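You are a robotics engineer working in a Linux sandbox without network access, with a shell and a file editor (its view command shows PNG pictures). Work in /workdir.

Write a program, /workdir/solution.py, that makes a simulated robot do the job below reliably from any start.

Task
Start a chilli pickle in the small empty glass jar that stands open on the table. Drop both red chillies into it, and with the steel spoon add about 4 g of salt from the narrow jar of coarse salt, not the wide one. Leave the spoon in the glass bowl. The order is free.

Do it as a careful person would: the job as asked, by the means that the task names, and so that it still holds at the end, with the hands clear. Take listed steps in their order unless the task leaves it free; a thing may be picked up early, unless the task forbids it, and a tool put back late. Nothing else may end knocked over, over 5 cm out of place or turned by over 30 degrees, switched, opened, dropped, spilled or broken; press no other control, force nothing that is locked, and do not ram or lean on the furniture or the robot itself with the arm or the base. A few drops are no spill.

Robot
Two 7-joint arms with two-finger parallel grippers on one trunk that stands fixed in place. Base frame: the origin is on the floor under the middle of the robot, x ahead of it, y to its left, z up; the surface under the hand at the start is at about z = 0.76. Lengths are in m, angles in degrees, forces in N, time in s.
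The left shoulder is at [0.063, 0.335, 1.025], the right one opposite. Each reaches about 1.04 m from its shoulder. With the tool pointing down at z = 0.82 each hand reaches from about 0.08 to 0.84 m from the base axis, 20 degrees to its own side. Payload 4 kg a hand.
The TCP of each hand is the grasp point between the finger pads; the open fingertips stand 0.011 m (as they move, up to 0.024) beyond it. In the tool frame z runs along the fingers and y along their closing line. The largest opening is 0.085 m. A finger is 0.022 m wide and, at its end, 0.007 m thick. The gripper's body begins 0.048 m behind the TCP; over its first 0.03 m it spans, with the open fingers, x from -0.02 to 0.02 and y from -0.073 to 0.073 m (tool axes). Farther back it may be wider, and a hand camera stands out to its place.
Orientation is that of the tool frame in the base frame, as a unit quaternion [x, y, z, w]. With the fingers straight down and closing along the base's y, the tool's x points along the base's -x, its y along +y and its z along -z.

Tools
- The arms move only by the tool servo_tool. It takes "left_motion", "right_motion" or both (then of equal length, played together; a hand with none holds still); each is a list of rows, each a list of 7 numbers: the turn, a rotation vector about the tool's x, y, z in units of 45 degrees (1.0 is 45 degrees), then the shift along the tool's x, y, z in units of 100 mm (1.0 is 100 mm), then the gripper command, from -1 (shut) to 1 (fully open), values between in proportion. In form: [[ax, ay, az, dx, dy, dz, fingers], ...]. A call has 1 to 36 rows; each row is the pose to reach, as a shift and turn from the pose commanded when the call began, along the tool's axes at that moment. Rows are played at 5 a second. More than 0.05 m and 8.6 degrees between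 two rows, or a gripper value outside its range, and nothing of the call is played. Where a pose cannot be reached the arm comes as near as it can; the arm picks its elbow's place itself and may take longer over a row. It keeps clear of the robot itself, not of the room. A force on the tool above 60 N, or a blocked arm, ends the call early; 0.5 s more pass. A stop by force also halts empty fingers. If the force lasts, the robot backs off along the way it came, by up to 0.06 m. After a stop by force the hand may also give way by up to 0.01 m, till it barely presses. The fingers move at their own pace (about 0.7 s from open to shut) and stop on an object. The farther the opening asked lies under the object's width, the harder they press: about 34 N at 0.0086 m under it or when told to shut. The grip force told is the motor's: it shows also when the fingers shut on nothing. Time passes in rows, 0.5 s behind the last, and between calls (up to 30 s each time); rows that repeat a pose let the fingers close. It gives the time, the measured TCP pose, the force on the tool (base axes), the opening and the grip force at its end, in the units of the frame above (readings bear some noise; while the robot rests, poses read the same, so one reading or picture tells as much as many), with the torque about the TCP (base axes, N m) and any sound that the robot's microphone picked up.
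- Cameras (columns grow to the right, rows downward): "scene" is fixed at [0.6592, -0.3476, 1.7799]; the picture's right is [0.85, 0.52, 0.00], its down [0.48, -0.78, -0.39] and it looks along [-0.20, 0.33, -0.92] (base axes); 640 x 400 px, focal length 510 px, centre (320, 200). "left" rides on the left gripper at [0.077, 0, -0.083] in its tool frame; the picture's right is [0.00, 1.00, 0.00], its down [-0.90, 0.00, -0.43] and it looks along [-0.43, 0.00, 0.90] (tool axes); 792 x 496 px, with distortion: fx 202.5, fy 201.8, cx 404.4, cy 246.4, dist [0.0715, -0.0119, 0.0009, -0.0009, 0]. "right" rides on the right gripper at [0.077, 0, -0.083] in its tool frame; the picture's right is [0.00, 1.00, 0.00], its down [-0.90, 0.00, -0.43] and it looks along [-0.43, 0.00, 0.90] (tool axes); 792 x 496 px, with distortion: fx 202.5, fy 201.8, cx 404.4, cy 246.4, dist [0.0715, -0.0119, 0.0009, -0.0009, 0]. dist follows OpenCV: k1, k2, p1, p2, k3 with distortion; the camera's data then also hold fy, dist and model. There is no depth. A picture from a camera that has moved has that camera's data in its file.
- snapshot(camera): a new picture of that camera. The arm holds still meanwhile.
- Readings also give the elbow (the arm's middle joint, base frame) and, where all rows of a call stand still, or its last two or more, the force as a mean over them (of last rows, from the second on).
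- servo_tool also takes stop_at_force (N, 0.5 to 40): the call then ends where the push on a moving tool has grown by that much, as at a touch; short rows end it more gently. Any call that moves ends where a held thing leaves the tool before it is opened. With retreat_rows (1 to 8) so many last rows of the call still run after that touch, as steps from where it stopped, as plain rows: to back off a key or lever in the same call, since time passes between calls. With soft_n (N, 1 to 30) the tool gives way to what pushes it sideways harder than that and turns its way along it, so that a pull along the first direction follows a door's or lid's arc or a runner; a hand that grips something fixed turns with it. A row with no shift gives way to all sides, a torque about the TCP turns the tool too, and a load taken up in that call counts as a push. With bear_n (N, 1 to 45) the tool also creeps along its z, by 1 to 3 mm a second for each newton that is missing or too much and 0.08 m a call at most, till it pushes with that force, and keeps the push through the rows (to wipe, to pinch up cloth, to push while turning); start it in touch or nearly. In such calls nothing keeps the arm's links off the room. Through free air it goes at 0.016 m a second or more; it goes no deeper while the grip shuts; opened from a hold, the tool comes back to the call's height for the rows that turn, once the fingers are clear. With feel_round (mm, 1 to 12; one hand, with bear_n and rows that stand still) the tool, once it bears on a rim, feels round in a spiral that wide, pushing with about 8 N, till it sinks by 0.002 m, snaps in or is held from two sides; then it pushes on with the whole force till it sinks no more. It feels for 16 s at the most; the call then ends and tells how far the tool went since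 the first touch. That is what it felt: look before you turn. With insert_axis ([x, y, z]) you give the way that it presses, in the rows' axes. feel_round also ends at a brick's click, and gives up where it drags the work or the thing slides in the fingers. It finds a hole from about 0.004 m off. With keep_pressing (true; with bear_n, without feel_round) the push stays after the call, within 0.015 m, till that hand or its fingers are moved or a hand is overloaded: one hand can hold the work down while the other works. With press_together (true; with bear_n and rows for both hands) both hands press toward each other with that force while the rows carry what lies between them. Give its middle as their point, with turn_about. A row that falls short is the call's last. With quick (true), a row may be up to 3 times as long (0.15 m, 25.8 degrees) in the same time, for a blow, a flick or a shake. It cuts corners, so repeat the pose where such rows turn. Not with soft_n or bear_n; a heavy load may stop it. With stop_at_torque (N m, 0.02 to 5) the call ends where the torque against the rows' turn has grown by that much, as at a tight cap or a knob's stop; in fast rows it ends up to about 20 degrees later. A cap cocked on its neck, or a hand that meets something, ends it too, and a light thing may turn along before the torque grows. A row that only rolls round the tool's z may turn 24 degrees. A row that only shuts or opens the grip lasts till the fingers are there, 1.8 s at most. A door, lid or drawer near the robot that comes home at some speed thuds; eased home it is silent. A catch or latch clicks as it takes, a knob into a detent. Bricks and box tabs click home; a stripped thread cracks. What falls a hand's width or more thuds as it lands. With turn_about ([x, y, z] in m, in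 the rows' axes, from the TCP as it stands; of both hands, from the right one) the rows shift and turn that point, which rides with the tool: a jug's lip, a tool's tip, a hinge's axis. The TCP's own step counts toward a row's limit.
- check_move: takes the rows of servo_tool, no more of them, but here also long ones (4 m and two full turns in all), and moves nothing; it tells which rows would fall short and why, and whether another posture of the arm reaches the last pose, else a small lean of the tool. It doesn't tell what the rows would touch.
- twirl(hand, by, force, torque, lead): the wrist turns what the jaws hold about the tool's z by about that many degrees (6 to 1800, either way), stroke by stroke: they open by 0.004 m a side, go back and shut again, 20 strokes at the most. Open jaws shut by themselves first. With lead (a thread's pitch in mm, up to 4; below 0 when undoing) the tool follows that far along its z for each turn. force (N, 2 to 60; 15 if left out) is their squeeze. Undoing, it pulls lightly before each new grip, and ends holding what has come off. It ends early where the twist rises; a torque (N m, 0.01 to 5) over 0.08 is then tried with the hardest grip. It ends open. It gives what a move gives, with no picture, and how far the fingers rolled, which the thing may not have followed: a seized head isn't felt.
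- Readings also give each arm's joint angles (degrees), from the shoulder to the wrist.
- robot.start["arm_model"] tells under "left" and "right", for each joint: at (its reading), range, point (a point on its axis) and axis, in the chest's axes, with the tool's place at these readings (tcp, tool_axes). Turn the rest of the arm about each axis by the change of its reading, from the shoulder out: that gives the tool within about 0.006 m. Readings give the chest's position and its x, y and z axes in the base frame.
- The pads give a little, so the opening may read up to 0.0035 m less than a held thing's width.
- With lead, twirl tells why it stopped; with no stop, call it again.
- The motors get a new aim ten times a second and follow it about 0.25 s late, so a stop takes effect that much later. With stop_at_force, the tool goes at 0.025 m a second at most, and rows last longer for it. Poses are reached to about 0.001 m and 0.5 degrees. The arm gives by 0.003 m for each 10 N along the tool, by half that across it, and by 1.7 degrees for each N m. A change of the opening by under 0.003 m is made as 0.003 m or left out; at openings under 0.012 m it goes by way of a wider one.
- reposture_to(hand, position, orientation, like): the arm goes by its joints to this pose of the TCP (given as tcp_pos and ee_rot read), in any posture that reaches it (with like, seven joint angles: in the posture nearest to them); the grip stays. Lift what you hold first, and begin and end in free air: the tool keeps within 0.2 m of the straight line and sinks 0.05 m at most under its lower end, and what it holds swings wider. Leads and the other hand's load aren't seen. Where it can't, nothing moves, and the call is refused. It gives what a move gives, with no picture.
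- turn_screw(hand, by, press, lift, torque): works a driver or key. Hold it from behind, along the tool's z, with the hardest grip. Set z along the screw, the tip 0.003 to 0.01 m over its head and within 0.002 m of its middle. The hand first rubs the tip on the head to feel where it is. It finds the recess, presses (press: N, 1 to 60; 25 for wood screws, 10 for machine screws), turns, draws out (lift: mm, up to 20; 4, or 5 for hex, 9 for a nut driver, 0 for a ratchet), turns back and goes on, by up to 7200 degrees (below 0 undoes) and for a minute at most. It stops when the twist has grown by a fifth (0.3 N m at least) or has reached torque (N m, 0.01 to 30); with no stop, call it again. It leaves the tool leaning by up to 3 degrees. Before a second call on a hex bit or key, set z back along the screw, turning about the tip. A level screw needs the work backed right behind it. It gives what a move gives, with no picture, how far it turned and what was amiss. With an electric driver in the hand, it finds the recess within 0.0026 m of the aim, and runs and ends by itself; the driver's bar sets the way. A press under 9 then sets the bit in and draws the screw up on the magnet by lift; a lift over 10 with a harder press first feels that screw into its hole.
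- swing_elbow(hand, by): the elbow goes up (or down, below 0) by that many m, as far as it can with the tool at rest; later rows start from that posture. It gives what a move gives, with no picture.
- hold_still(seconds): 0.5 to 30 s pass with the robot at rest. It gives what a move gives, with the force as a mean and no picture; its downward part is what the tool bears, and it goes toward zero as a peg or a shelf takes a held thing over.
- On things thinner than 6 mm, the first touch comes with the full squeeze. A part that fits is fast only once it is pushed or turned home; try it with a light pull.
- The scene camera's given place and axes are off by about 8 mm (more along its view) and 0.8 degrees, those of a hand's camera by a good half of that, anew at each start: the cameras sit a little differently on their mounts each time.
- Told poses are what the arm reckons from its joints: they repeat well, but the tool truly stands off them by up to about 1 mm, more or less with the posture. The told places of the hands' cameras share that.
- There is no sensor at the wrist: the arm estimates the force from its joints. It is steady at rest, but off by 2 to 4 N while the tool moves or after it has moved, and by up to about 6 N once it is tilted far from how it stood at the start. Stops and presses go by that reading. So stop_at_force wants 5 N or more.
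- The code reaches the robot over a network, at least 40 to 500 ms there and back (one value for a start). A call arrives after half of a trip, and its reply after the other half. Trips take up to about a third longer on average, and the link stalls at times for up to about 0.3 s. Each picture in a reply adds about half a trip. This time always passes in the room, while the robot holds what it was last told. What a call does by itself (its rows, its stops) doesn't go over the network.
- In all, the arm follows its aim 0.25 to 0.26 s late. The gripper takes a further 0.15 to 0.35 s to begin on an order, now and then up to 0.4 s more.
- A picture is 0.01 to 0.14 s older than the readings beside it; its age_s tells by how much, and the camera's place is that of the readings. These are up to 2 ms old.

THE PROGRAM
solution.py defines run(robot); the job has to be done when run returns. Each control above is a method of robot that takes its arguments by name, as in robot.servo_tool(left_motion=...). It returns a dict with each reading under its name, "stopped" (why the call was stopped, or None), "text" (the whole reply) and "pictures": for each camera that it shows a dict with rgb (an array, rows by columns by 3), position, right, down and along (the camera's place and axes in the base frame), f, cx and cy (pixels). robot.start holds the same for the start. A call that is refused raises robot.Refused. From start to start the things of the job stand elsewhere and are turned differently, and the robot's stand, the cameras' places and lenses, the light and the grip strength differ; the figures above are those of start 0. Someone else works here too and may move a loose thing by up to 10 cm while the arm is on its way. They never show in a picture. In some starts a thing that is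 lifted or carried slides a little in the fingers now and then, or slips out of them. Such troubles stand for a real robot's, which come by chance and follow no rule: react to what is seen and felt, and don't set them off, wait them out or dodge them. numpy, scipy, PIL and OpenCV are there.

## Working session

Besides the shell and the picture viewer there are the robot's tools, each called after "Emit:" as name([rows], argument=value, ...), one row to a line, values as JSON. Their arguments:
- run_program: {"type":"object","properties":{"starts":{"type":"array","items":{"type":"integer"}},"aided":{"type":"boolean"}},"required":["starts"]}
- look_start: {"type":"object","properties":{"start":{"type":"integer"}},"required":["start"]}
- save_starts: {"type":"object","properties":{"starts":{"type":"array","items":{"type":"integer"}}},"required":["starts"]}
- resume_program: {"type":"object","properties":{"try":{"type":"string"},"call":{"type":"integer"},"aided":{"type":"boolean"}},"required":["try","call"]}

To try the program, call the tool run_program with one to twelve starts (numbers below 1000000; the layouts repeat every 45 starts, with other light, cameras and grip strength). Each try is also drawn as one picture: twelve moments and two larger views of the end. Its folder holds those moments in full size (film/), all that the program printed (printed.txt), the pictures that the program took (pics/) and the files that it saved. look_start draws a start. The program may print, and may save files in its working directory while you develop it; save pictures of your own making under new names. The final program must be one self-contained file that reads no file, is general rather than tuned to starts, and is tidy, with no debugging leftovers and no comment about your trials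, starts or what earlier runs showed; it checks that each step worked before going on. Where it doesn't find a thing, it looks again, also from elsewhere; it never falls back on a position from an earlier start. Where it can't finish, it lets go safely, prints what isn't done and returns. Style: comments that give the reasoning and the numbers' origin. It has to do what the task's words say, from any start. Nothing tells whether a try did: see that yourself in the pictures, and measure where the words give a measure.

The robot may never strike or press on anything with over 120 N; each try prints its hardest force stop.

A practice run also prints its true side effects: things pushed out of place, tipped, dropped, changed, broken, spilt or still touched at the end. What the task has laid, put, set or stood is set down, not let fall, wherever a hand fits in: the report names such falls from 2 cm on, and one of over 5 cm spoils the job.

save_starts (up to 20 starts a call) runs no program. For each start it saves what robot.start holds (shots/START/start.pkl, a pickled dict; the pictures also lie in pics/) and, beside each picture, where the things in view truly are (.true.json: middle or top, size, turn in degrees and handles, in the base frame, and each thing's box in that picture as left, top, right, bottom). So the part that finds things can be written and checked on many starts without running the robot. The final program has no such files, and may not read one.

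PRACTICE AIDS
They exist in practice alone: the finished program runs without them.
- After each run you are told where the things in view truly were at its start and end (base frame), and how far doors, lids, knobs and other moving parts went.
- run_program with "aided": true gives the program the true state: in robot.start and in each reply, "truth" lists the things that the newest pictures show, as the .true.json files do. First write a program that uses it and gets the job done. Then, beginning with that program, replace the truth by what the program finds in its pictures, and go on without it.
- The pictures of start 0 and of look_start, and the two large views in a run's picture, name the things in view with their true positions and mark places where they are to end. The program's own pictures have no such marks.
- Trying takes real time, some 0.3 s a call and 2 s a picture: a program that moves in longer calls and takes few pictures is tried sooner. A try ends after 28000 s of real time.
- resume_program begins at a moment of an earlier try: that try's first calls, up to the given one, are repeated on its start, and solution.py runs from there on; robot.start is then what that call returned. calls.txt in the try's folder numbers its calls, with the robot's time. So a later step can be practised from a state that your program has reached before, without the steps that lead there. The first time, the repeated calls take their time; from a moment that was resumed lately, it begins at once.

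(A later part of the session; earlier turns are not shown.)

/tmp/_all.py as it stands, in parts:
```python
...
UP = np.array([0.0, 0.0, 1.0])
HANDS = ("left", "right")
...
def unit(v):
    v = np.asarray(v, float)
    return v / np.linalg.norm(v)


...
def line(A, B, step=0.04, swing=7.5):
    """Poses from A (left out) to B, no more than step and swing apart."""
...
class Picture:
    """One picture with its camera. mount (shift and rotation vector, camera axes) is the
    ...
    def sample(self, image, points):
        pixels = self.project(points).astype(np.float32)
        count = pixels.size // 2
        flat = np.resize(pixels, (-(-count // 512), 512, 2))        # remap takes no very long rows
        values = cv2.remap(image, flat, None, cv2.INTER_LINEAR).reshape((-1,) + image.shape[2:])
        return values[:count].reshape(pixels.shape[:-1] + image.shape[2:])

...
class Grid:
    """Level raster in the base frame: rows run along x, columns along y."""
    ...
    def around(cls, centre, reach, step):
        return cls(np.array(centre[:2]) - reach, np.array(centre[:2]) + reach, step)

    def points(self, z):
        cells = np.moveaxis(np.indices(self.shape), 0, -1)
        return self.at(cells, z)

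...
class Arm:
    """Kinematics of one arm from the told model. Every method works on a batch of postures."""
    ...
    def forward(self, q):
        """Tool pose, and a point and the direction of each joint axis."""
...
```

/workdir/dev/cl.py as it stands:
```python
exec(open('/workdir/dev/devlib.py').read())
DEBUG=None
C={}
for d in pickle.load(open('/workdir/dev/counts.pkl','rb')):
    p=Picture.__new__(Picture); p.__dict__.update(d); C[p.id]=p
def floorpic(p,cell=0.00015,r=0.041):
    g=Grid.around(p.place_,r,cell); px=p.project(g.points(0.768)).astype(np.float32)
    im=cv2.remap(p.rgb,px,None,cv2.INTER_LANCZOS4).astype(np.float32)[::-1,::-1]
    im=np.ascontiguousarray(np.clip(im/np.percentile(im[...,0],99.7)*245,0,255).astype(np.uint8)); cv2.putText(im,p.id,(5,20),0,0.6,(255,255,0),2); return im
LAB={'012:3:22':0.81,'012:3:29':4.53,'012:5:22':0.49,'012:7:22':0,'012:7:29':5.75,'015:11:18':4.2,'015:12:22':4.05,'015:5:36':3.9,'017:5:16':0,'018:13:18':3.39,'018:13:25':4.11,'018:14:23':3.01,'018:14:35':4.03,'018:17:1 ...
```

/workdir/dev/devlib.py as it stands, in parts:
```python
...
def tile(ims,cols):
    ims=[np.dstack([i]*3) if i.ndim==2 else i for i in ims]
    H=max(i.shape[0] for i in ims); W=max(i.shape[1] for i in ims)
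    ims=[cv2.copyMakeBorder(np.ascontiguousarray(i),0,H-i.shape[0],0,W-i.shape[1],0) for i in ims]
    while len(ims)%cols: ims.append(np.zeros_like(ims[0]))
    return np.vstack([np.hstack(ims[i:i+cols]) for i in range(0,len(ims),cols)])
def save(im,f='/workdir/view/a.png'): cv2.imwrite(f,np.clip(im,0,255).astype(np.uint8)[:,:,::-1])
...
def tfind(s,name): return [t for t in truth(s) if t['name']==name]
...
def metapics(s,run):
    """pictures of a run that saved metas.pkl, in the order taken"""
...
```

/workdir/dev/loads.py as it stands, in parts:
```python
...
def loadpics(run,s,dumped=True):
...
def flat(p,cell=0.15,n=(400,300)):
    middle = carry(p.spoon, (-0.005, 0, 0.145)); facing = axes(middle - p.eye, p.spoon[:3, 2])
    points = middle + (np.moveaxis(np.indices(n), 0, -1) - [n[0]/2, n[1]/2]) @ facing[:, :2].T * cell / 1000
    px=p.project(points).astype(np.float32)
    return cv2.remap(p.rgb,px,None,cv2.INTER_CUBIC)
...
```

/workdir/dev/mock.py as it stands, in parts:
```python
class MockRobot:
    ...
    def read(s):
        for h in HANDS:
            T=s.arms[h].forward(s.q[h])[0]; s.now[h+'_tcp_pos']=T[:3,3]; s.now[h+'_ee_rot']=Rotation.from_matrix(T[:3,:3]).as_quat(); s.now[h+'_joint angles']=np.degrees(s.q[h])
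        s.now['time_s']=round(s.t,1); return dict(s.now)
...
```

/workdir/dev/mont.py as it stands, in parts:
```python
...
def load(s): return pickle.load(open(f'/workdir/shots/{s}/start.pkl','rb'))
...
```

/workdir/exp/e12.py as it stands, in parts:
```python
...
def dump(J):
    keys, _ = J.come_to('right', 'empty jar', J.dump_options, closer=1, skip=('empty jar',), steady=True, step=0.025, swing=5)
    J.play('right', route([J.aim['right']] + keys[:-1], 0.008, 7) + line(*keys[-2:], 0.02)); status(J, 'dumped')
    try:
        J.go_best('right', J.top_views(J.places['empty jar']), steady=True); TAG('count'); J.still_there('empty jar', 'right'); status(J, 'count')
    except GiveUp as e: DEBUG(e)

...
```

View /workdir/view/a.png

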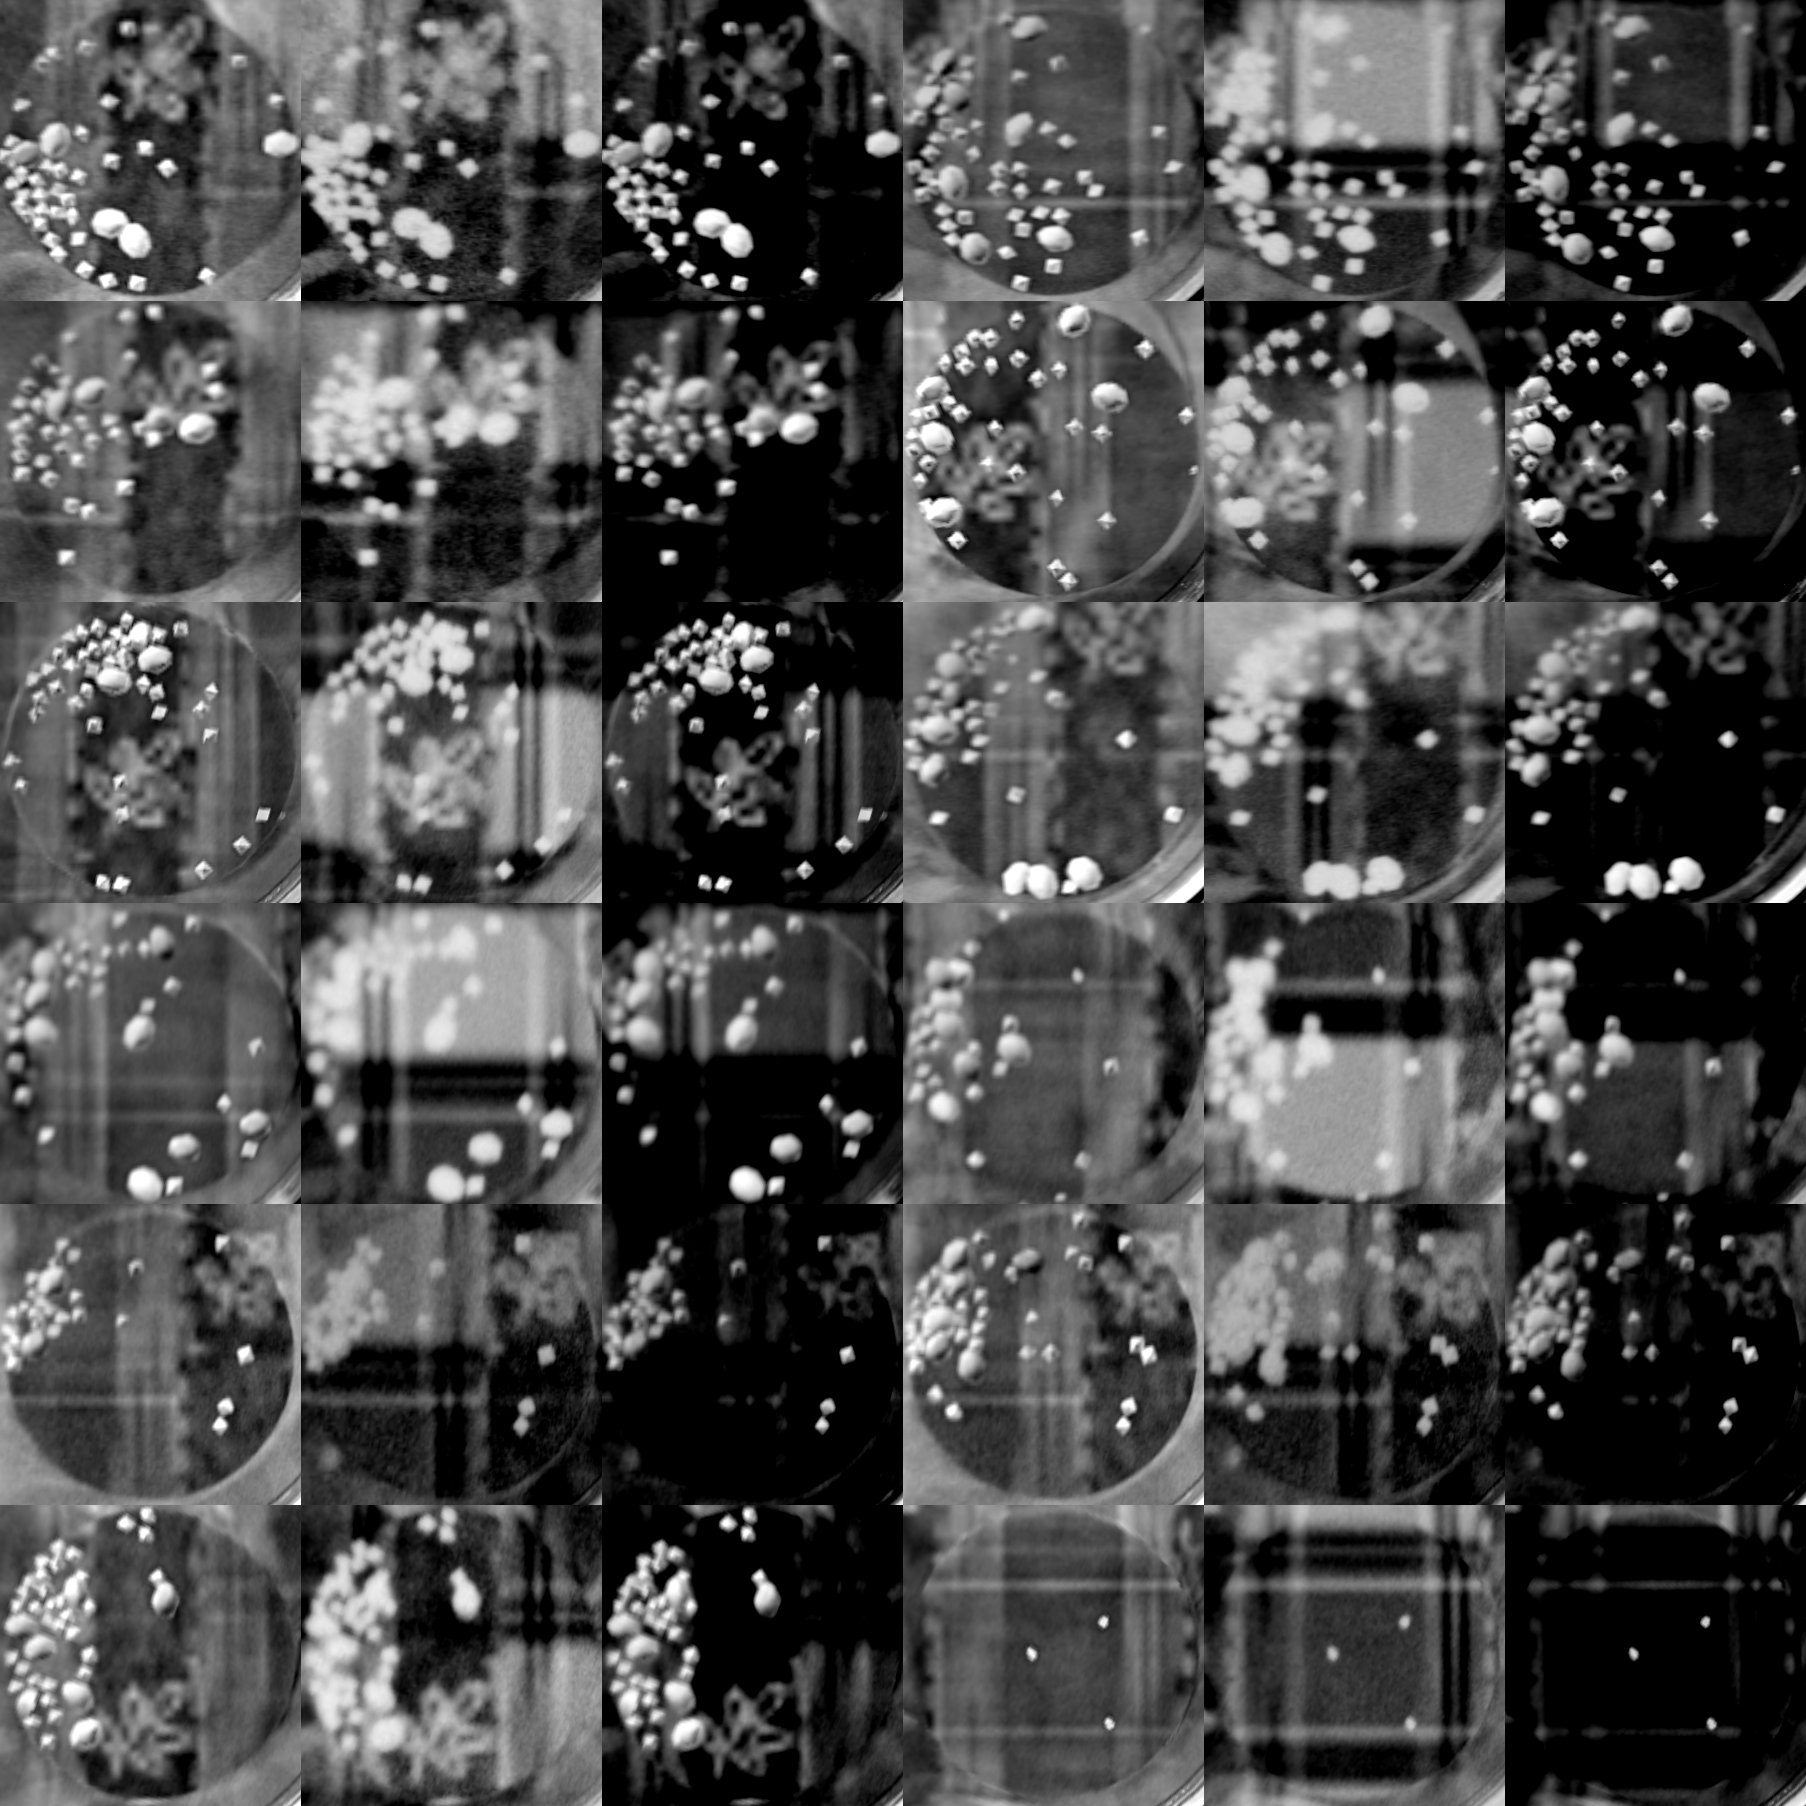

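```bash
cd /workdir && grep -H "SALT load" runs/018*/log.txt runs/015*/log.txt | cut -c1-120; cat > dev/cache_loads.py <<'E'
import sys; sys.argv=['x']
src=open('/workdir/dev/loads.py').read().split("if __name__")[0]; exec(src)
out=[]
for run,ss in (('018',(13,14,17,19)),('019',(12,20,21,22))):
    for s in ss:
        L=loadpics(run,s,False); prev=None
        for p in L:
            if prev is None or prev.dumped: ref=p
            p.id='%s:%s:%d'%(run,s,p.k); p.ref=ref.id; prev=p
            out.append(p.__dict__)
pickle.dump(out,open('/workdir/dev/spoons.pkl','wb')); print([(d['id'],d['ref']) for d in out if d['dumped']])
E
python3 dev/cache_loads.py
cat > dev/sl.py <<'E'
exec(open('/workdir/dev/loads.py').read().split("if __name__")[0])
S={}
for d in pickle.load(open('/workdir/dev/spoons.pkl','rb')):
    p=Picture.__new__(Picture); p.__dict__.update(d); S[p.id]=p
SLAB={'018:13:15':3.39,'018:13:22':0.72,'018:14:18':3.01,'018:14:28':1.02,'018:17:15':2.77,'018:17:22':1.8,'018:19:17':3.3,'018:19:24':1.26,'019:12:19':3.42,'019:20:15':3.67,'019:21:15':2.98,'019:21:25':2.5,'019:21:32':0.97,'019:21:40':1.04,'019:21:51':1.14,'019:21:58':0.57,'019:22:15':3.24,'019:22:22':1.79}
E
cat > /tmp/v.py <<'E'
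exec(open('/workdir/dev/sl.py').read())
ims=[]
for k in SLAB:
    p=S[k]; r=S[p.ref]
    a,b=[np.log(flat(x,0.2,(300,240)).astype(np.float32)+20) for x in (p,r)]
    d=(a-b).mean(2); im=np.ascontiguousarray(np.dstack([np.clip(128+d*300,0,255).astype(np.uint8)]*3)); cv2.putText(im,'%s %.1f'%(k,SLAB[k]),(5,20),0,0.5,(255,255,0),1); ims.append(im)
save(tile(ims,6))
E
python3 /tmp/v.py
```

```text
runs/018_start13/log.txt:   SALT load 3.80 counted 3.4133611599691713 total 3.41 123.8
runs/018_start13/log.txt:   SALT load 0.86 counted 4.077554404402427 total 4.08 158.2
runs/018_start14/log.txt:   SALT load 3.79 counted 3.238908354203417 total 3.24 130.5
runs/018_start14/log.txt:   SALT load 0.99 counted 4.532089400402167 total 4.53 171.5
runs/018_start17/log.txt:   SALT load 2.61 counted 2.5889006942392365 total 2.59 127.1
runs/018_start17/log.txt:   SALT load 1.33 counted 5.20662252347401 total 4.82 158.5
runs/018_start19/log.txt:   SALT load 3.01 counted 3.239631717111581 total 3.24 123.6
runs/018_start19/log.txt:   SALT load 1.00 counted 5.442711113121228 total 5.00 158.0
runs/015_start11/log.txt:   SALT load 2.93 counted 4.935099397069487 total 4.56 102.6
runs/015_start12/log.txt:   SALT load 3.53 counted 4.647252071759839 total 4.65 129.8
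runs/015_start5/log.txt:   SALT load 3.26 counted 4.284856797287292 total 4.28 227.6
[('018:13:15', '018:13:14'), ('018:13:22', '018:13:21'), ('018:14:18', '018:14:14'), ('018:14:28', '018:14:26'), ('018:17:15', '018:17:14'), ('018:17:22', '018:17:21'), ('018:19:17', '018:19:14'), ('018:19:24', '018:19:23'), ('019:12:19', '019:12:14'), ('019:20:15', '019:20:14'), ('019:21:15', '019:21:14'), ('019:21:25', '019:21:21'), ('019:21:32', '019:21:31'), ('019:21:40', '019:21:38'), ('019:21:51', '019:21:46'), ('019:21:58', '019:21:57'), ('019:21:65', '019:21:64'), ('019:21:72', '019:21:71'), ('019:21:80', '019:21:78'), ('019:21:88', '019:21:86'), ('019:21:95', '019:21:94'), ('019:21:103', '019:21:101'), ('019:21:110', '019:21:109'), ('019:21:117', '019:21:116'), ('019:21:124', '019:21:123'), ('019:22:15', '019:22:14'), ('019:22:22', '019:22:21')]
```

View /workdir/view/a.png

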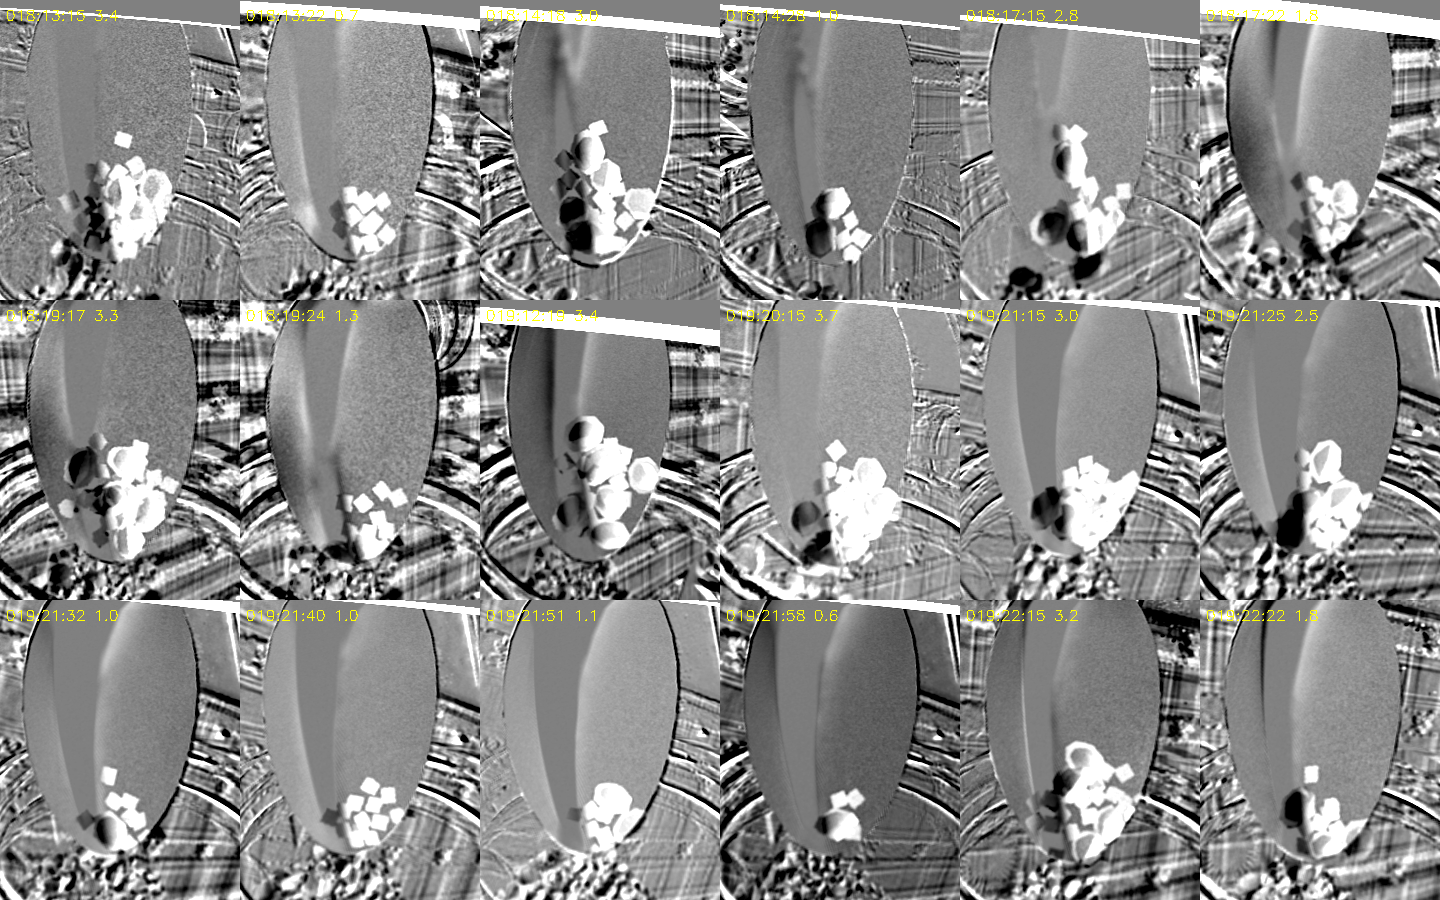

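```bash
cd /workdir && cat > /tmp/v.py <<'E'
exec(open('/workdir/dev/cl.py').read())
ims=[]
for a,b in [('012:3:22','012:3:29'),('012:7:22','012:7:29'),('017:5:16','012:5:22'),('017:5:16','012:5:29'),('019:21:18','019:21:28'),('019:22:18','019:22:25'),('018:13:18','018:13:25'),('018:17:18','018:17:26'),('018:19:20','018:19:31'),('018:14:22','018:14:23'),('017:5:16','015:5:36'),('017:5:16','017:5:30')]:
    r,p=C[a],C[b]; g=Grid.around(p.place_,0.05,0.0003); pts=g.points(0.76)
    A,B=[x.sample(np.log(x.rgb.astype(np.float32)+8),pts) for x in (r,p)]
    d=B-A; d-=np.median(d,(0,1))
    im=np.ascontiguousarray(np.clip(128+d*200,0,255).astype(np.uint8)[::-1,::-1]); cv2.putText(im,'%s %s'%(b,((p.place_-r.place_)[:2]*1000).round()),(5,20),0,0.5,(255,255,0),1); ims.append(im)
save(tile(ims,4))
E
python3 /tmp/v.py
```

```text
(no output)
```

View /workdir/view/a.png

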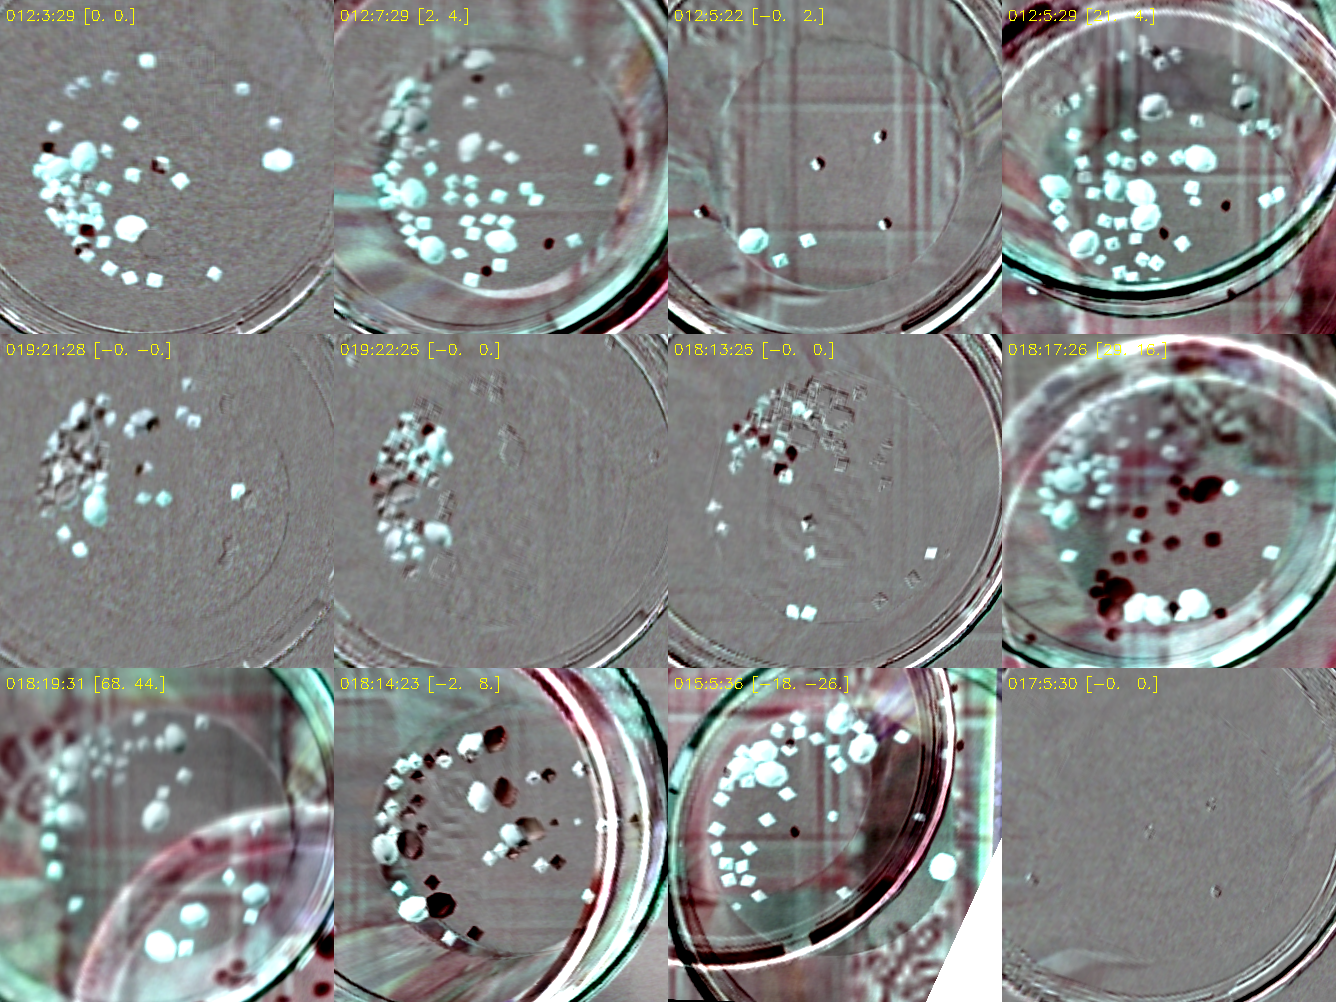

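```bash
cd /workdir
cat > /tmp/v.py <<'E'
exec(open('/workdir/dev/devlib.py').read())
import re,ast
def moment(arm,q,load):
    T,pts,dirs=arm.forward(q); s,e,w,t=pts[1],pts[3],pts[5],T[:3,3]
    c=1.164*0.24*(e-s)+1.164*0.78*(e-s)+0.93*(e+0.24*(w-e)-s)+0.678*(e+0.87*(w-e)-s)+0.678*(w+0.145*(t-w)-s)+0.5*(w+0.435*(t-w)-s)+1.05*(w+0.74*(t-w)-s)+load*(t-s)
    return abs(9.81*np.cross(c,-UP)@dirs[1])
for d in sorted(glob.glob('/workdir/runs/01[5-9]_start*')):
    if not os.path.exists(d+'/moves.txt'): continue
    s=int(d.split('start')[1]); st=pickle.load(open(f'/workdir/shots/{s}/start.pkl','rb')); arms={h:Arm(st,h) for h in HANDS}
    late={float(l.split()[-1]):float(l.split()[2]) for l in open(d+'/log.txt') if 'LATE' in l}
    rows=[]
    for l in open(d+'/moves.txt'):
        if ' servo_tool ' not in l: continue
        m=re.search(r"\('(left|right)', (\d+), (\[.*?\]), (\[.*?\]), ([\d.]+)",l)
        if not m: continue
        t=float(l.split()[0]); q=np.radians(ast.literal_eval(m[4])); w=float(m[5])
        M=moment(arms[m[1]],q,0.35 if 0.07<w<0.078 else 0)
        rows.append((M,t,m[1][0],late.get(t,0),'BLK' if 'blocked' in l else '',ast.literal_eval(m[3])[2]))
    rows.sort(reverse=True)
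    print(os.path.basename(d),' '.join('%.1f%s(z%.2f%s%s)'%(M,h,z,' L%.0f'%(1000*la) if la else '',b) for i,(M,t,h,la,b,z) in enumerate(rows) if i<4 or la or b))
for s in range(30):
    j=tfind(s,'salt jar'); e=tfind(s,'empty jar')
    print(s,[round(np.hypot(t['centre'][0]-0.063,t['centre'][1]-0.335),3) for t in j],[round(np.hypot(t['centre'][0]-0.063,t['centre'][1]+0.335),3) for t in e],end=' | ')
E
python3 /tmp/v.py
```

```text
016_start11 26.7l(z0.85) 26.7l(z0.84) 26.7l(z0.84) 26.2l(z0.94)
016_start12 26.0l(z0.94) 25.1l(z0.85) 25.1l(z0.85) 25.1l(z0.86)
016_start5 27.5l(z0.84) 27.5l(z0.84) 27.5l(z0.85) 27.4l(z0.95)
016_start8 24.5l(z0.84) 24.4l(z0.84) 24.3l(z0.86) 23.3l(z0.90)
017_start11 26.9l(z0.84) 26.9l(z0.84) 26.8l(z0.85) 25.8l(z0.94)
017_start12 25.1l(z0.85) 25.1l(z0.85) 25.1l(z0.86) 24.2l(z0.94)
017_start5 27.7r(z0.93) 27.7r(z0.93) 27.4l(z0.84) 27.4l(z0.84) 21.8r(z0.84 L3) 21.8r(z0.84 L4)
017_start8 24.4l(z0.85) 24.4l(z0.85) 24.4l(z0.86) 23.3l(z0.90)
018_start13 29.4r(z0.92) 29.3r(z0.92) 29.2r(z0.96) 27.3r(z1.03) 26.5l(z0.81 L4)
018_start14 30.5l(z0.81) 30.1l(z0.82) 30.1l(z0.81) 29.9l(z0.84)
018_start17 30.9r(z0.91) 30.7r(z0.96) 29.8r(z0.91) 29.7r(z0.91) 28.0l(z0.82 L3) 25.5l(z0.82 L4)
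018_start19 29.5r(z0.92) 29.4r(z0.96) 28.8r(z0.93) 27.8r(z0.89) 24.0l(z0.81 L4) 21.7l(z0.81 L4)
019_start12 34.1l(z0.81) 33.8l(z0.82 L21) 33.7l(z0.83BLK) 33.7l(z0.89 L10) 33.6l(z0.94 L17) 33.6l(z0.83BLK) 33.6l(z0.86BLK) 33.4l(z0.90BLK) 33.1l(z0.97 L7) 21.6l(z1.00 L9)
019_start20 33.5l(z0.81 L3) 33.4l(z0.82) 33.4l(z0.81) 33.3l(z0.83 L11) 33.0l(z0.90 L4) 30.2l(z0.81 L4)
019_start21 28.1l(z0.81 L3) 28.0l(z0.82) 27.9l(z0.84) 27.9l(z0.81) 25.5l(z0.81 L3)
019_start22 33.8l(z0.82) 33.7l(z0.81 L4) 33.7l(z0.81) 33.6l(z0.82 L15) 33.3l(z0.89 L14) 32.8l(z0.96 L6)
0 [np.float64(0.812)] [np.float64(0.597)] | 1 [np.float64(0.73)] [np.float64(0.733)] | 2 [np.float64(0.889)] [np.float64(0.68)] | 3 [np.float64(0.824)] [np.float64(0.596)] | 4 [np.float64(0.922)] [np.float64(0.733)] | 5 [np.float64(0.763)] [np.float64(0.848)] | 6 [np.float64(0.917)] [np.float64(0.78)] | 7 [np.float64(0.844)] [np.float64(0.828)] | 8 [np.float64(0.788)] [np.float64(0.661)] | 9 [np.float64(0.748)] [np.float64(0.873)] | 10 [np.float64(0.93)] [np.float64(0.641)] | 11 [np.float64(0.906)] [np.float64(0.685)] | 12 [np.float64(0.947)] [np.float64(0.682)] | 13 [np.float64(0.739)] [np.float64(0.887)] | 14 [np.float64(0.85)] [np.float64(0.668)] | 15 [np.float64(0.8)] [np.float64(0.852)] | 16 [np.float64(0.933)] [np.float64(0.943)] | 17 [np.float64(0.793)] [np.float64(0.85)] | 18 [np.float64(0.956)] [np.float64(1.042)] | 19 [np.float64(0.678)] [np.float64(0.815)] | 20 [np.float64(0.931)] [np.float64(0.847)] | 21 [np.float64(0.784)] [np.float64(0.639)] | 22 [np.float64(0.937)] [np.float64(0.667)] | 23 [np.float64(0.902)] [np.float64(0.794)] | 24 [np.float64(0.857)] [np.float64(0.607)] | 25 [np.float64(0.811)] [np.float64(0.983)] | 26 [np.float64(0.955)] [np.float64(0.624)] | 27 [np.float64(0.951)] [np.float64(0.642)] | 28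 [np.float64(0.919)] [np.float64(0.643)] | 29 [np.float64(0.822)] [np.float64(0.816)] | 
```

```bash
cd /workdir && cat > /tmp/v.py <<'E'
exec(open('/workdir/dev/devlib.py').read())
ims=[]
for s,k in ((12,21),(21,17),(20,17)):
    P=metapics(s,'019'); p=P[k]; c=np.array([t for t in p.m['truth'] if t['name']=='empty jar'][0]['centre'])
    f=unit((c-p.eye)*[1,1,0]); r=np.cross(f,UP)
    u,v=np.meshgrid(np.arange(-0.055,0.055,0.0002),np.arange(0.915,0.80,-0.0002))
    pts=np.array([c[0],c[1],0])+u[...,None]*r+v[...,None]*UP
    im=np.ascontiguousarray(np.clip(p.sample(p.rgb,pts)*1.4,0,255).astype(np.uint8))
    for z in np.arange(0.81,0.90,0.01):
        y=int((0.915-z)/0.0002); cv2.line(im,(0,y),(40,y),(255,255,0),1); cv2.putText(im,'%.2f'%z,(0,y-2),0,0.4,(255,255,0),1)
    for x in (-0.04,-0.035,-0.03,0.03,0.035,0.04):
        X=int((x+0.055)/0.0002); cv2.line(im,(X,0),(X,30),(0,255,0),1)
    ims.append(im)
save(tile(ims,3))
E
python3 /tmp/v.py
```

```text
(no output)
```

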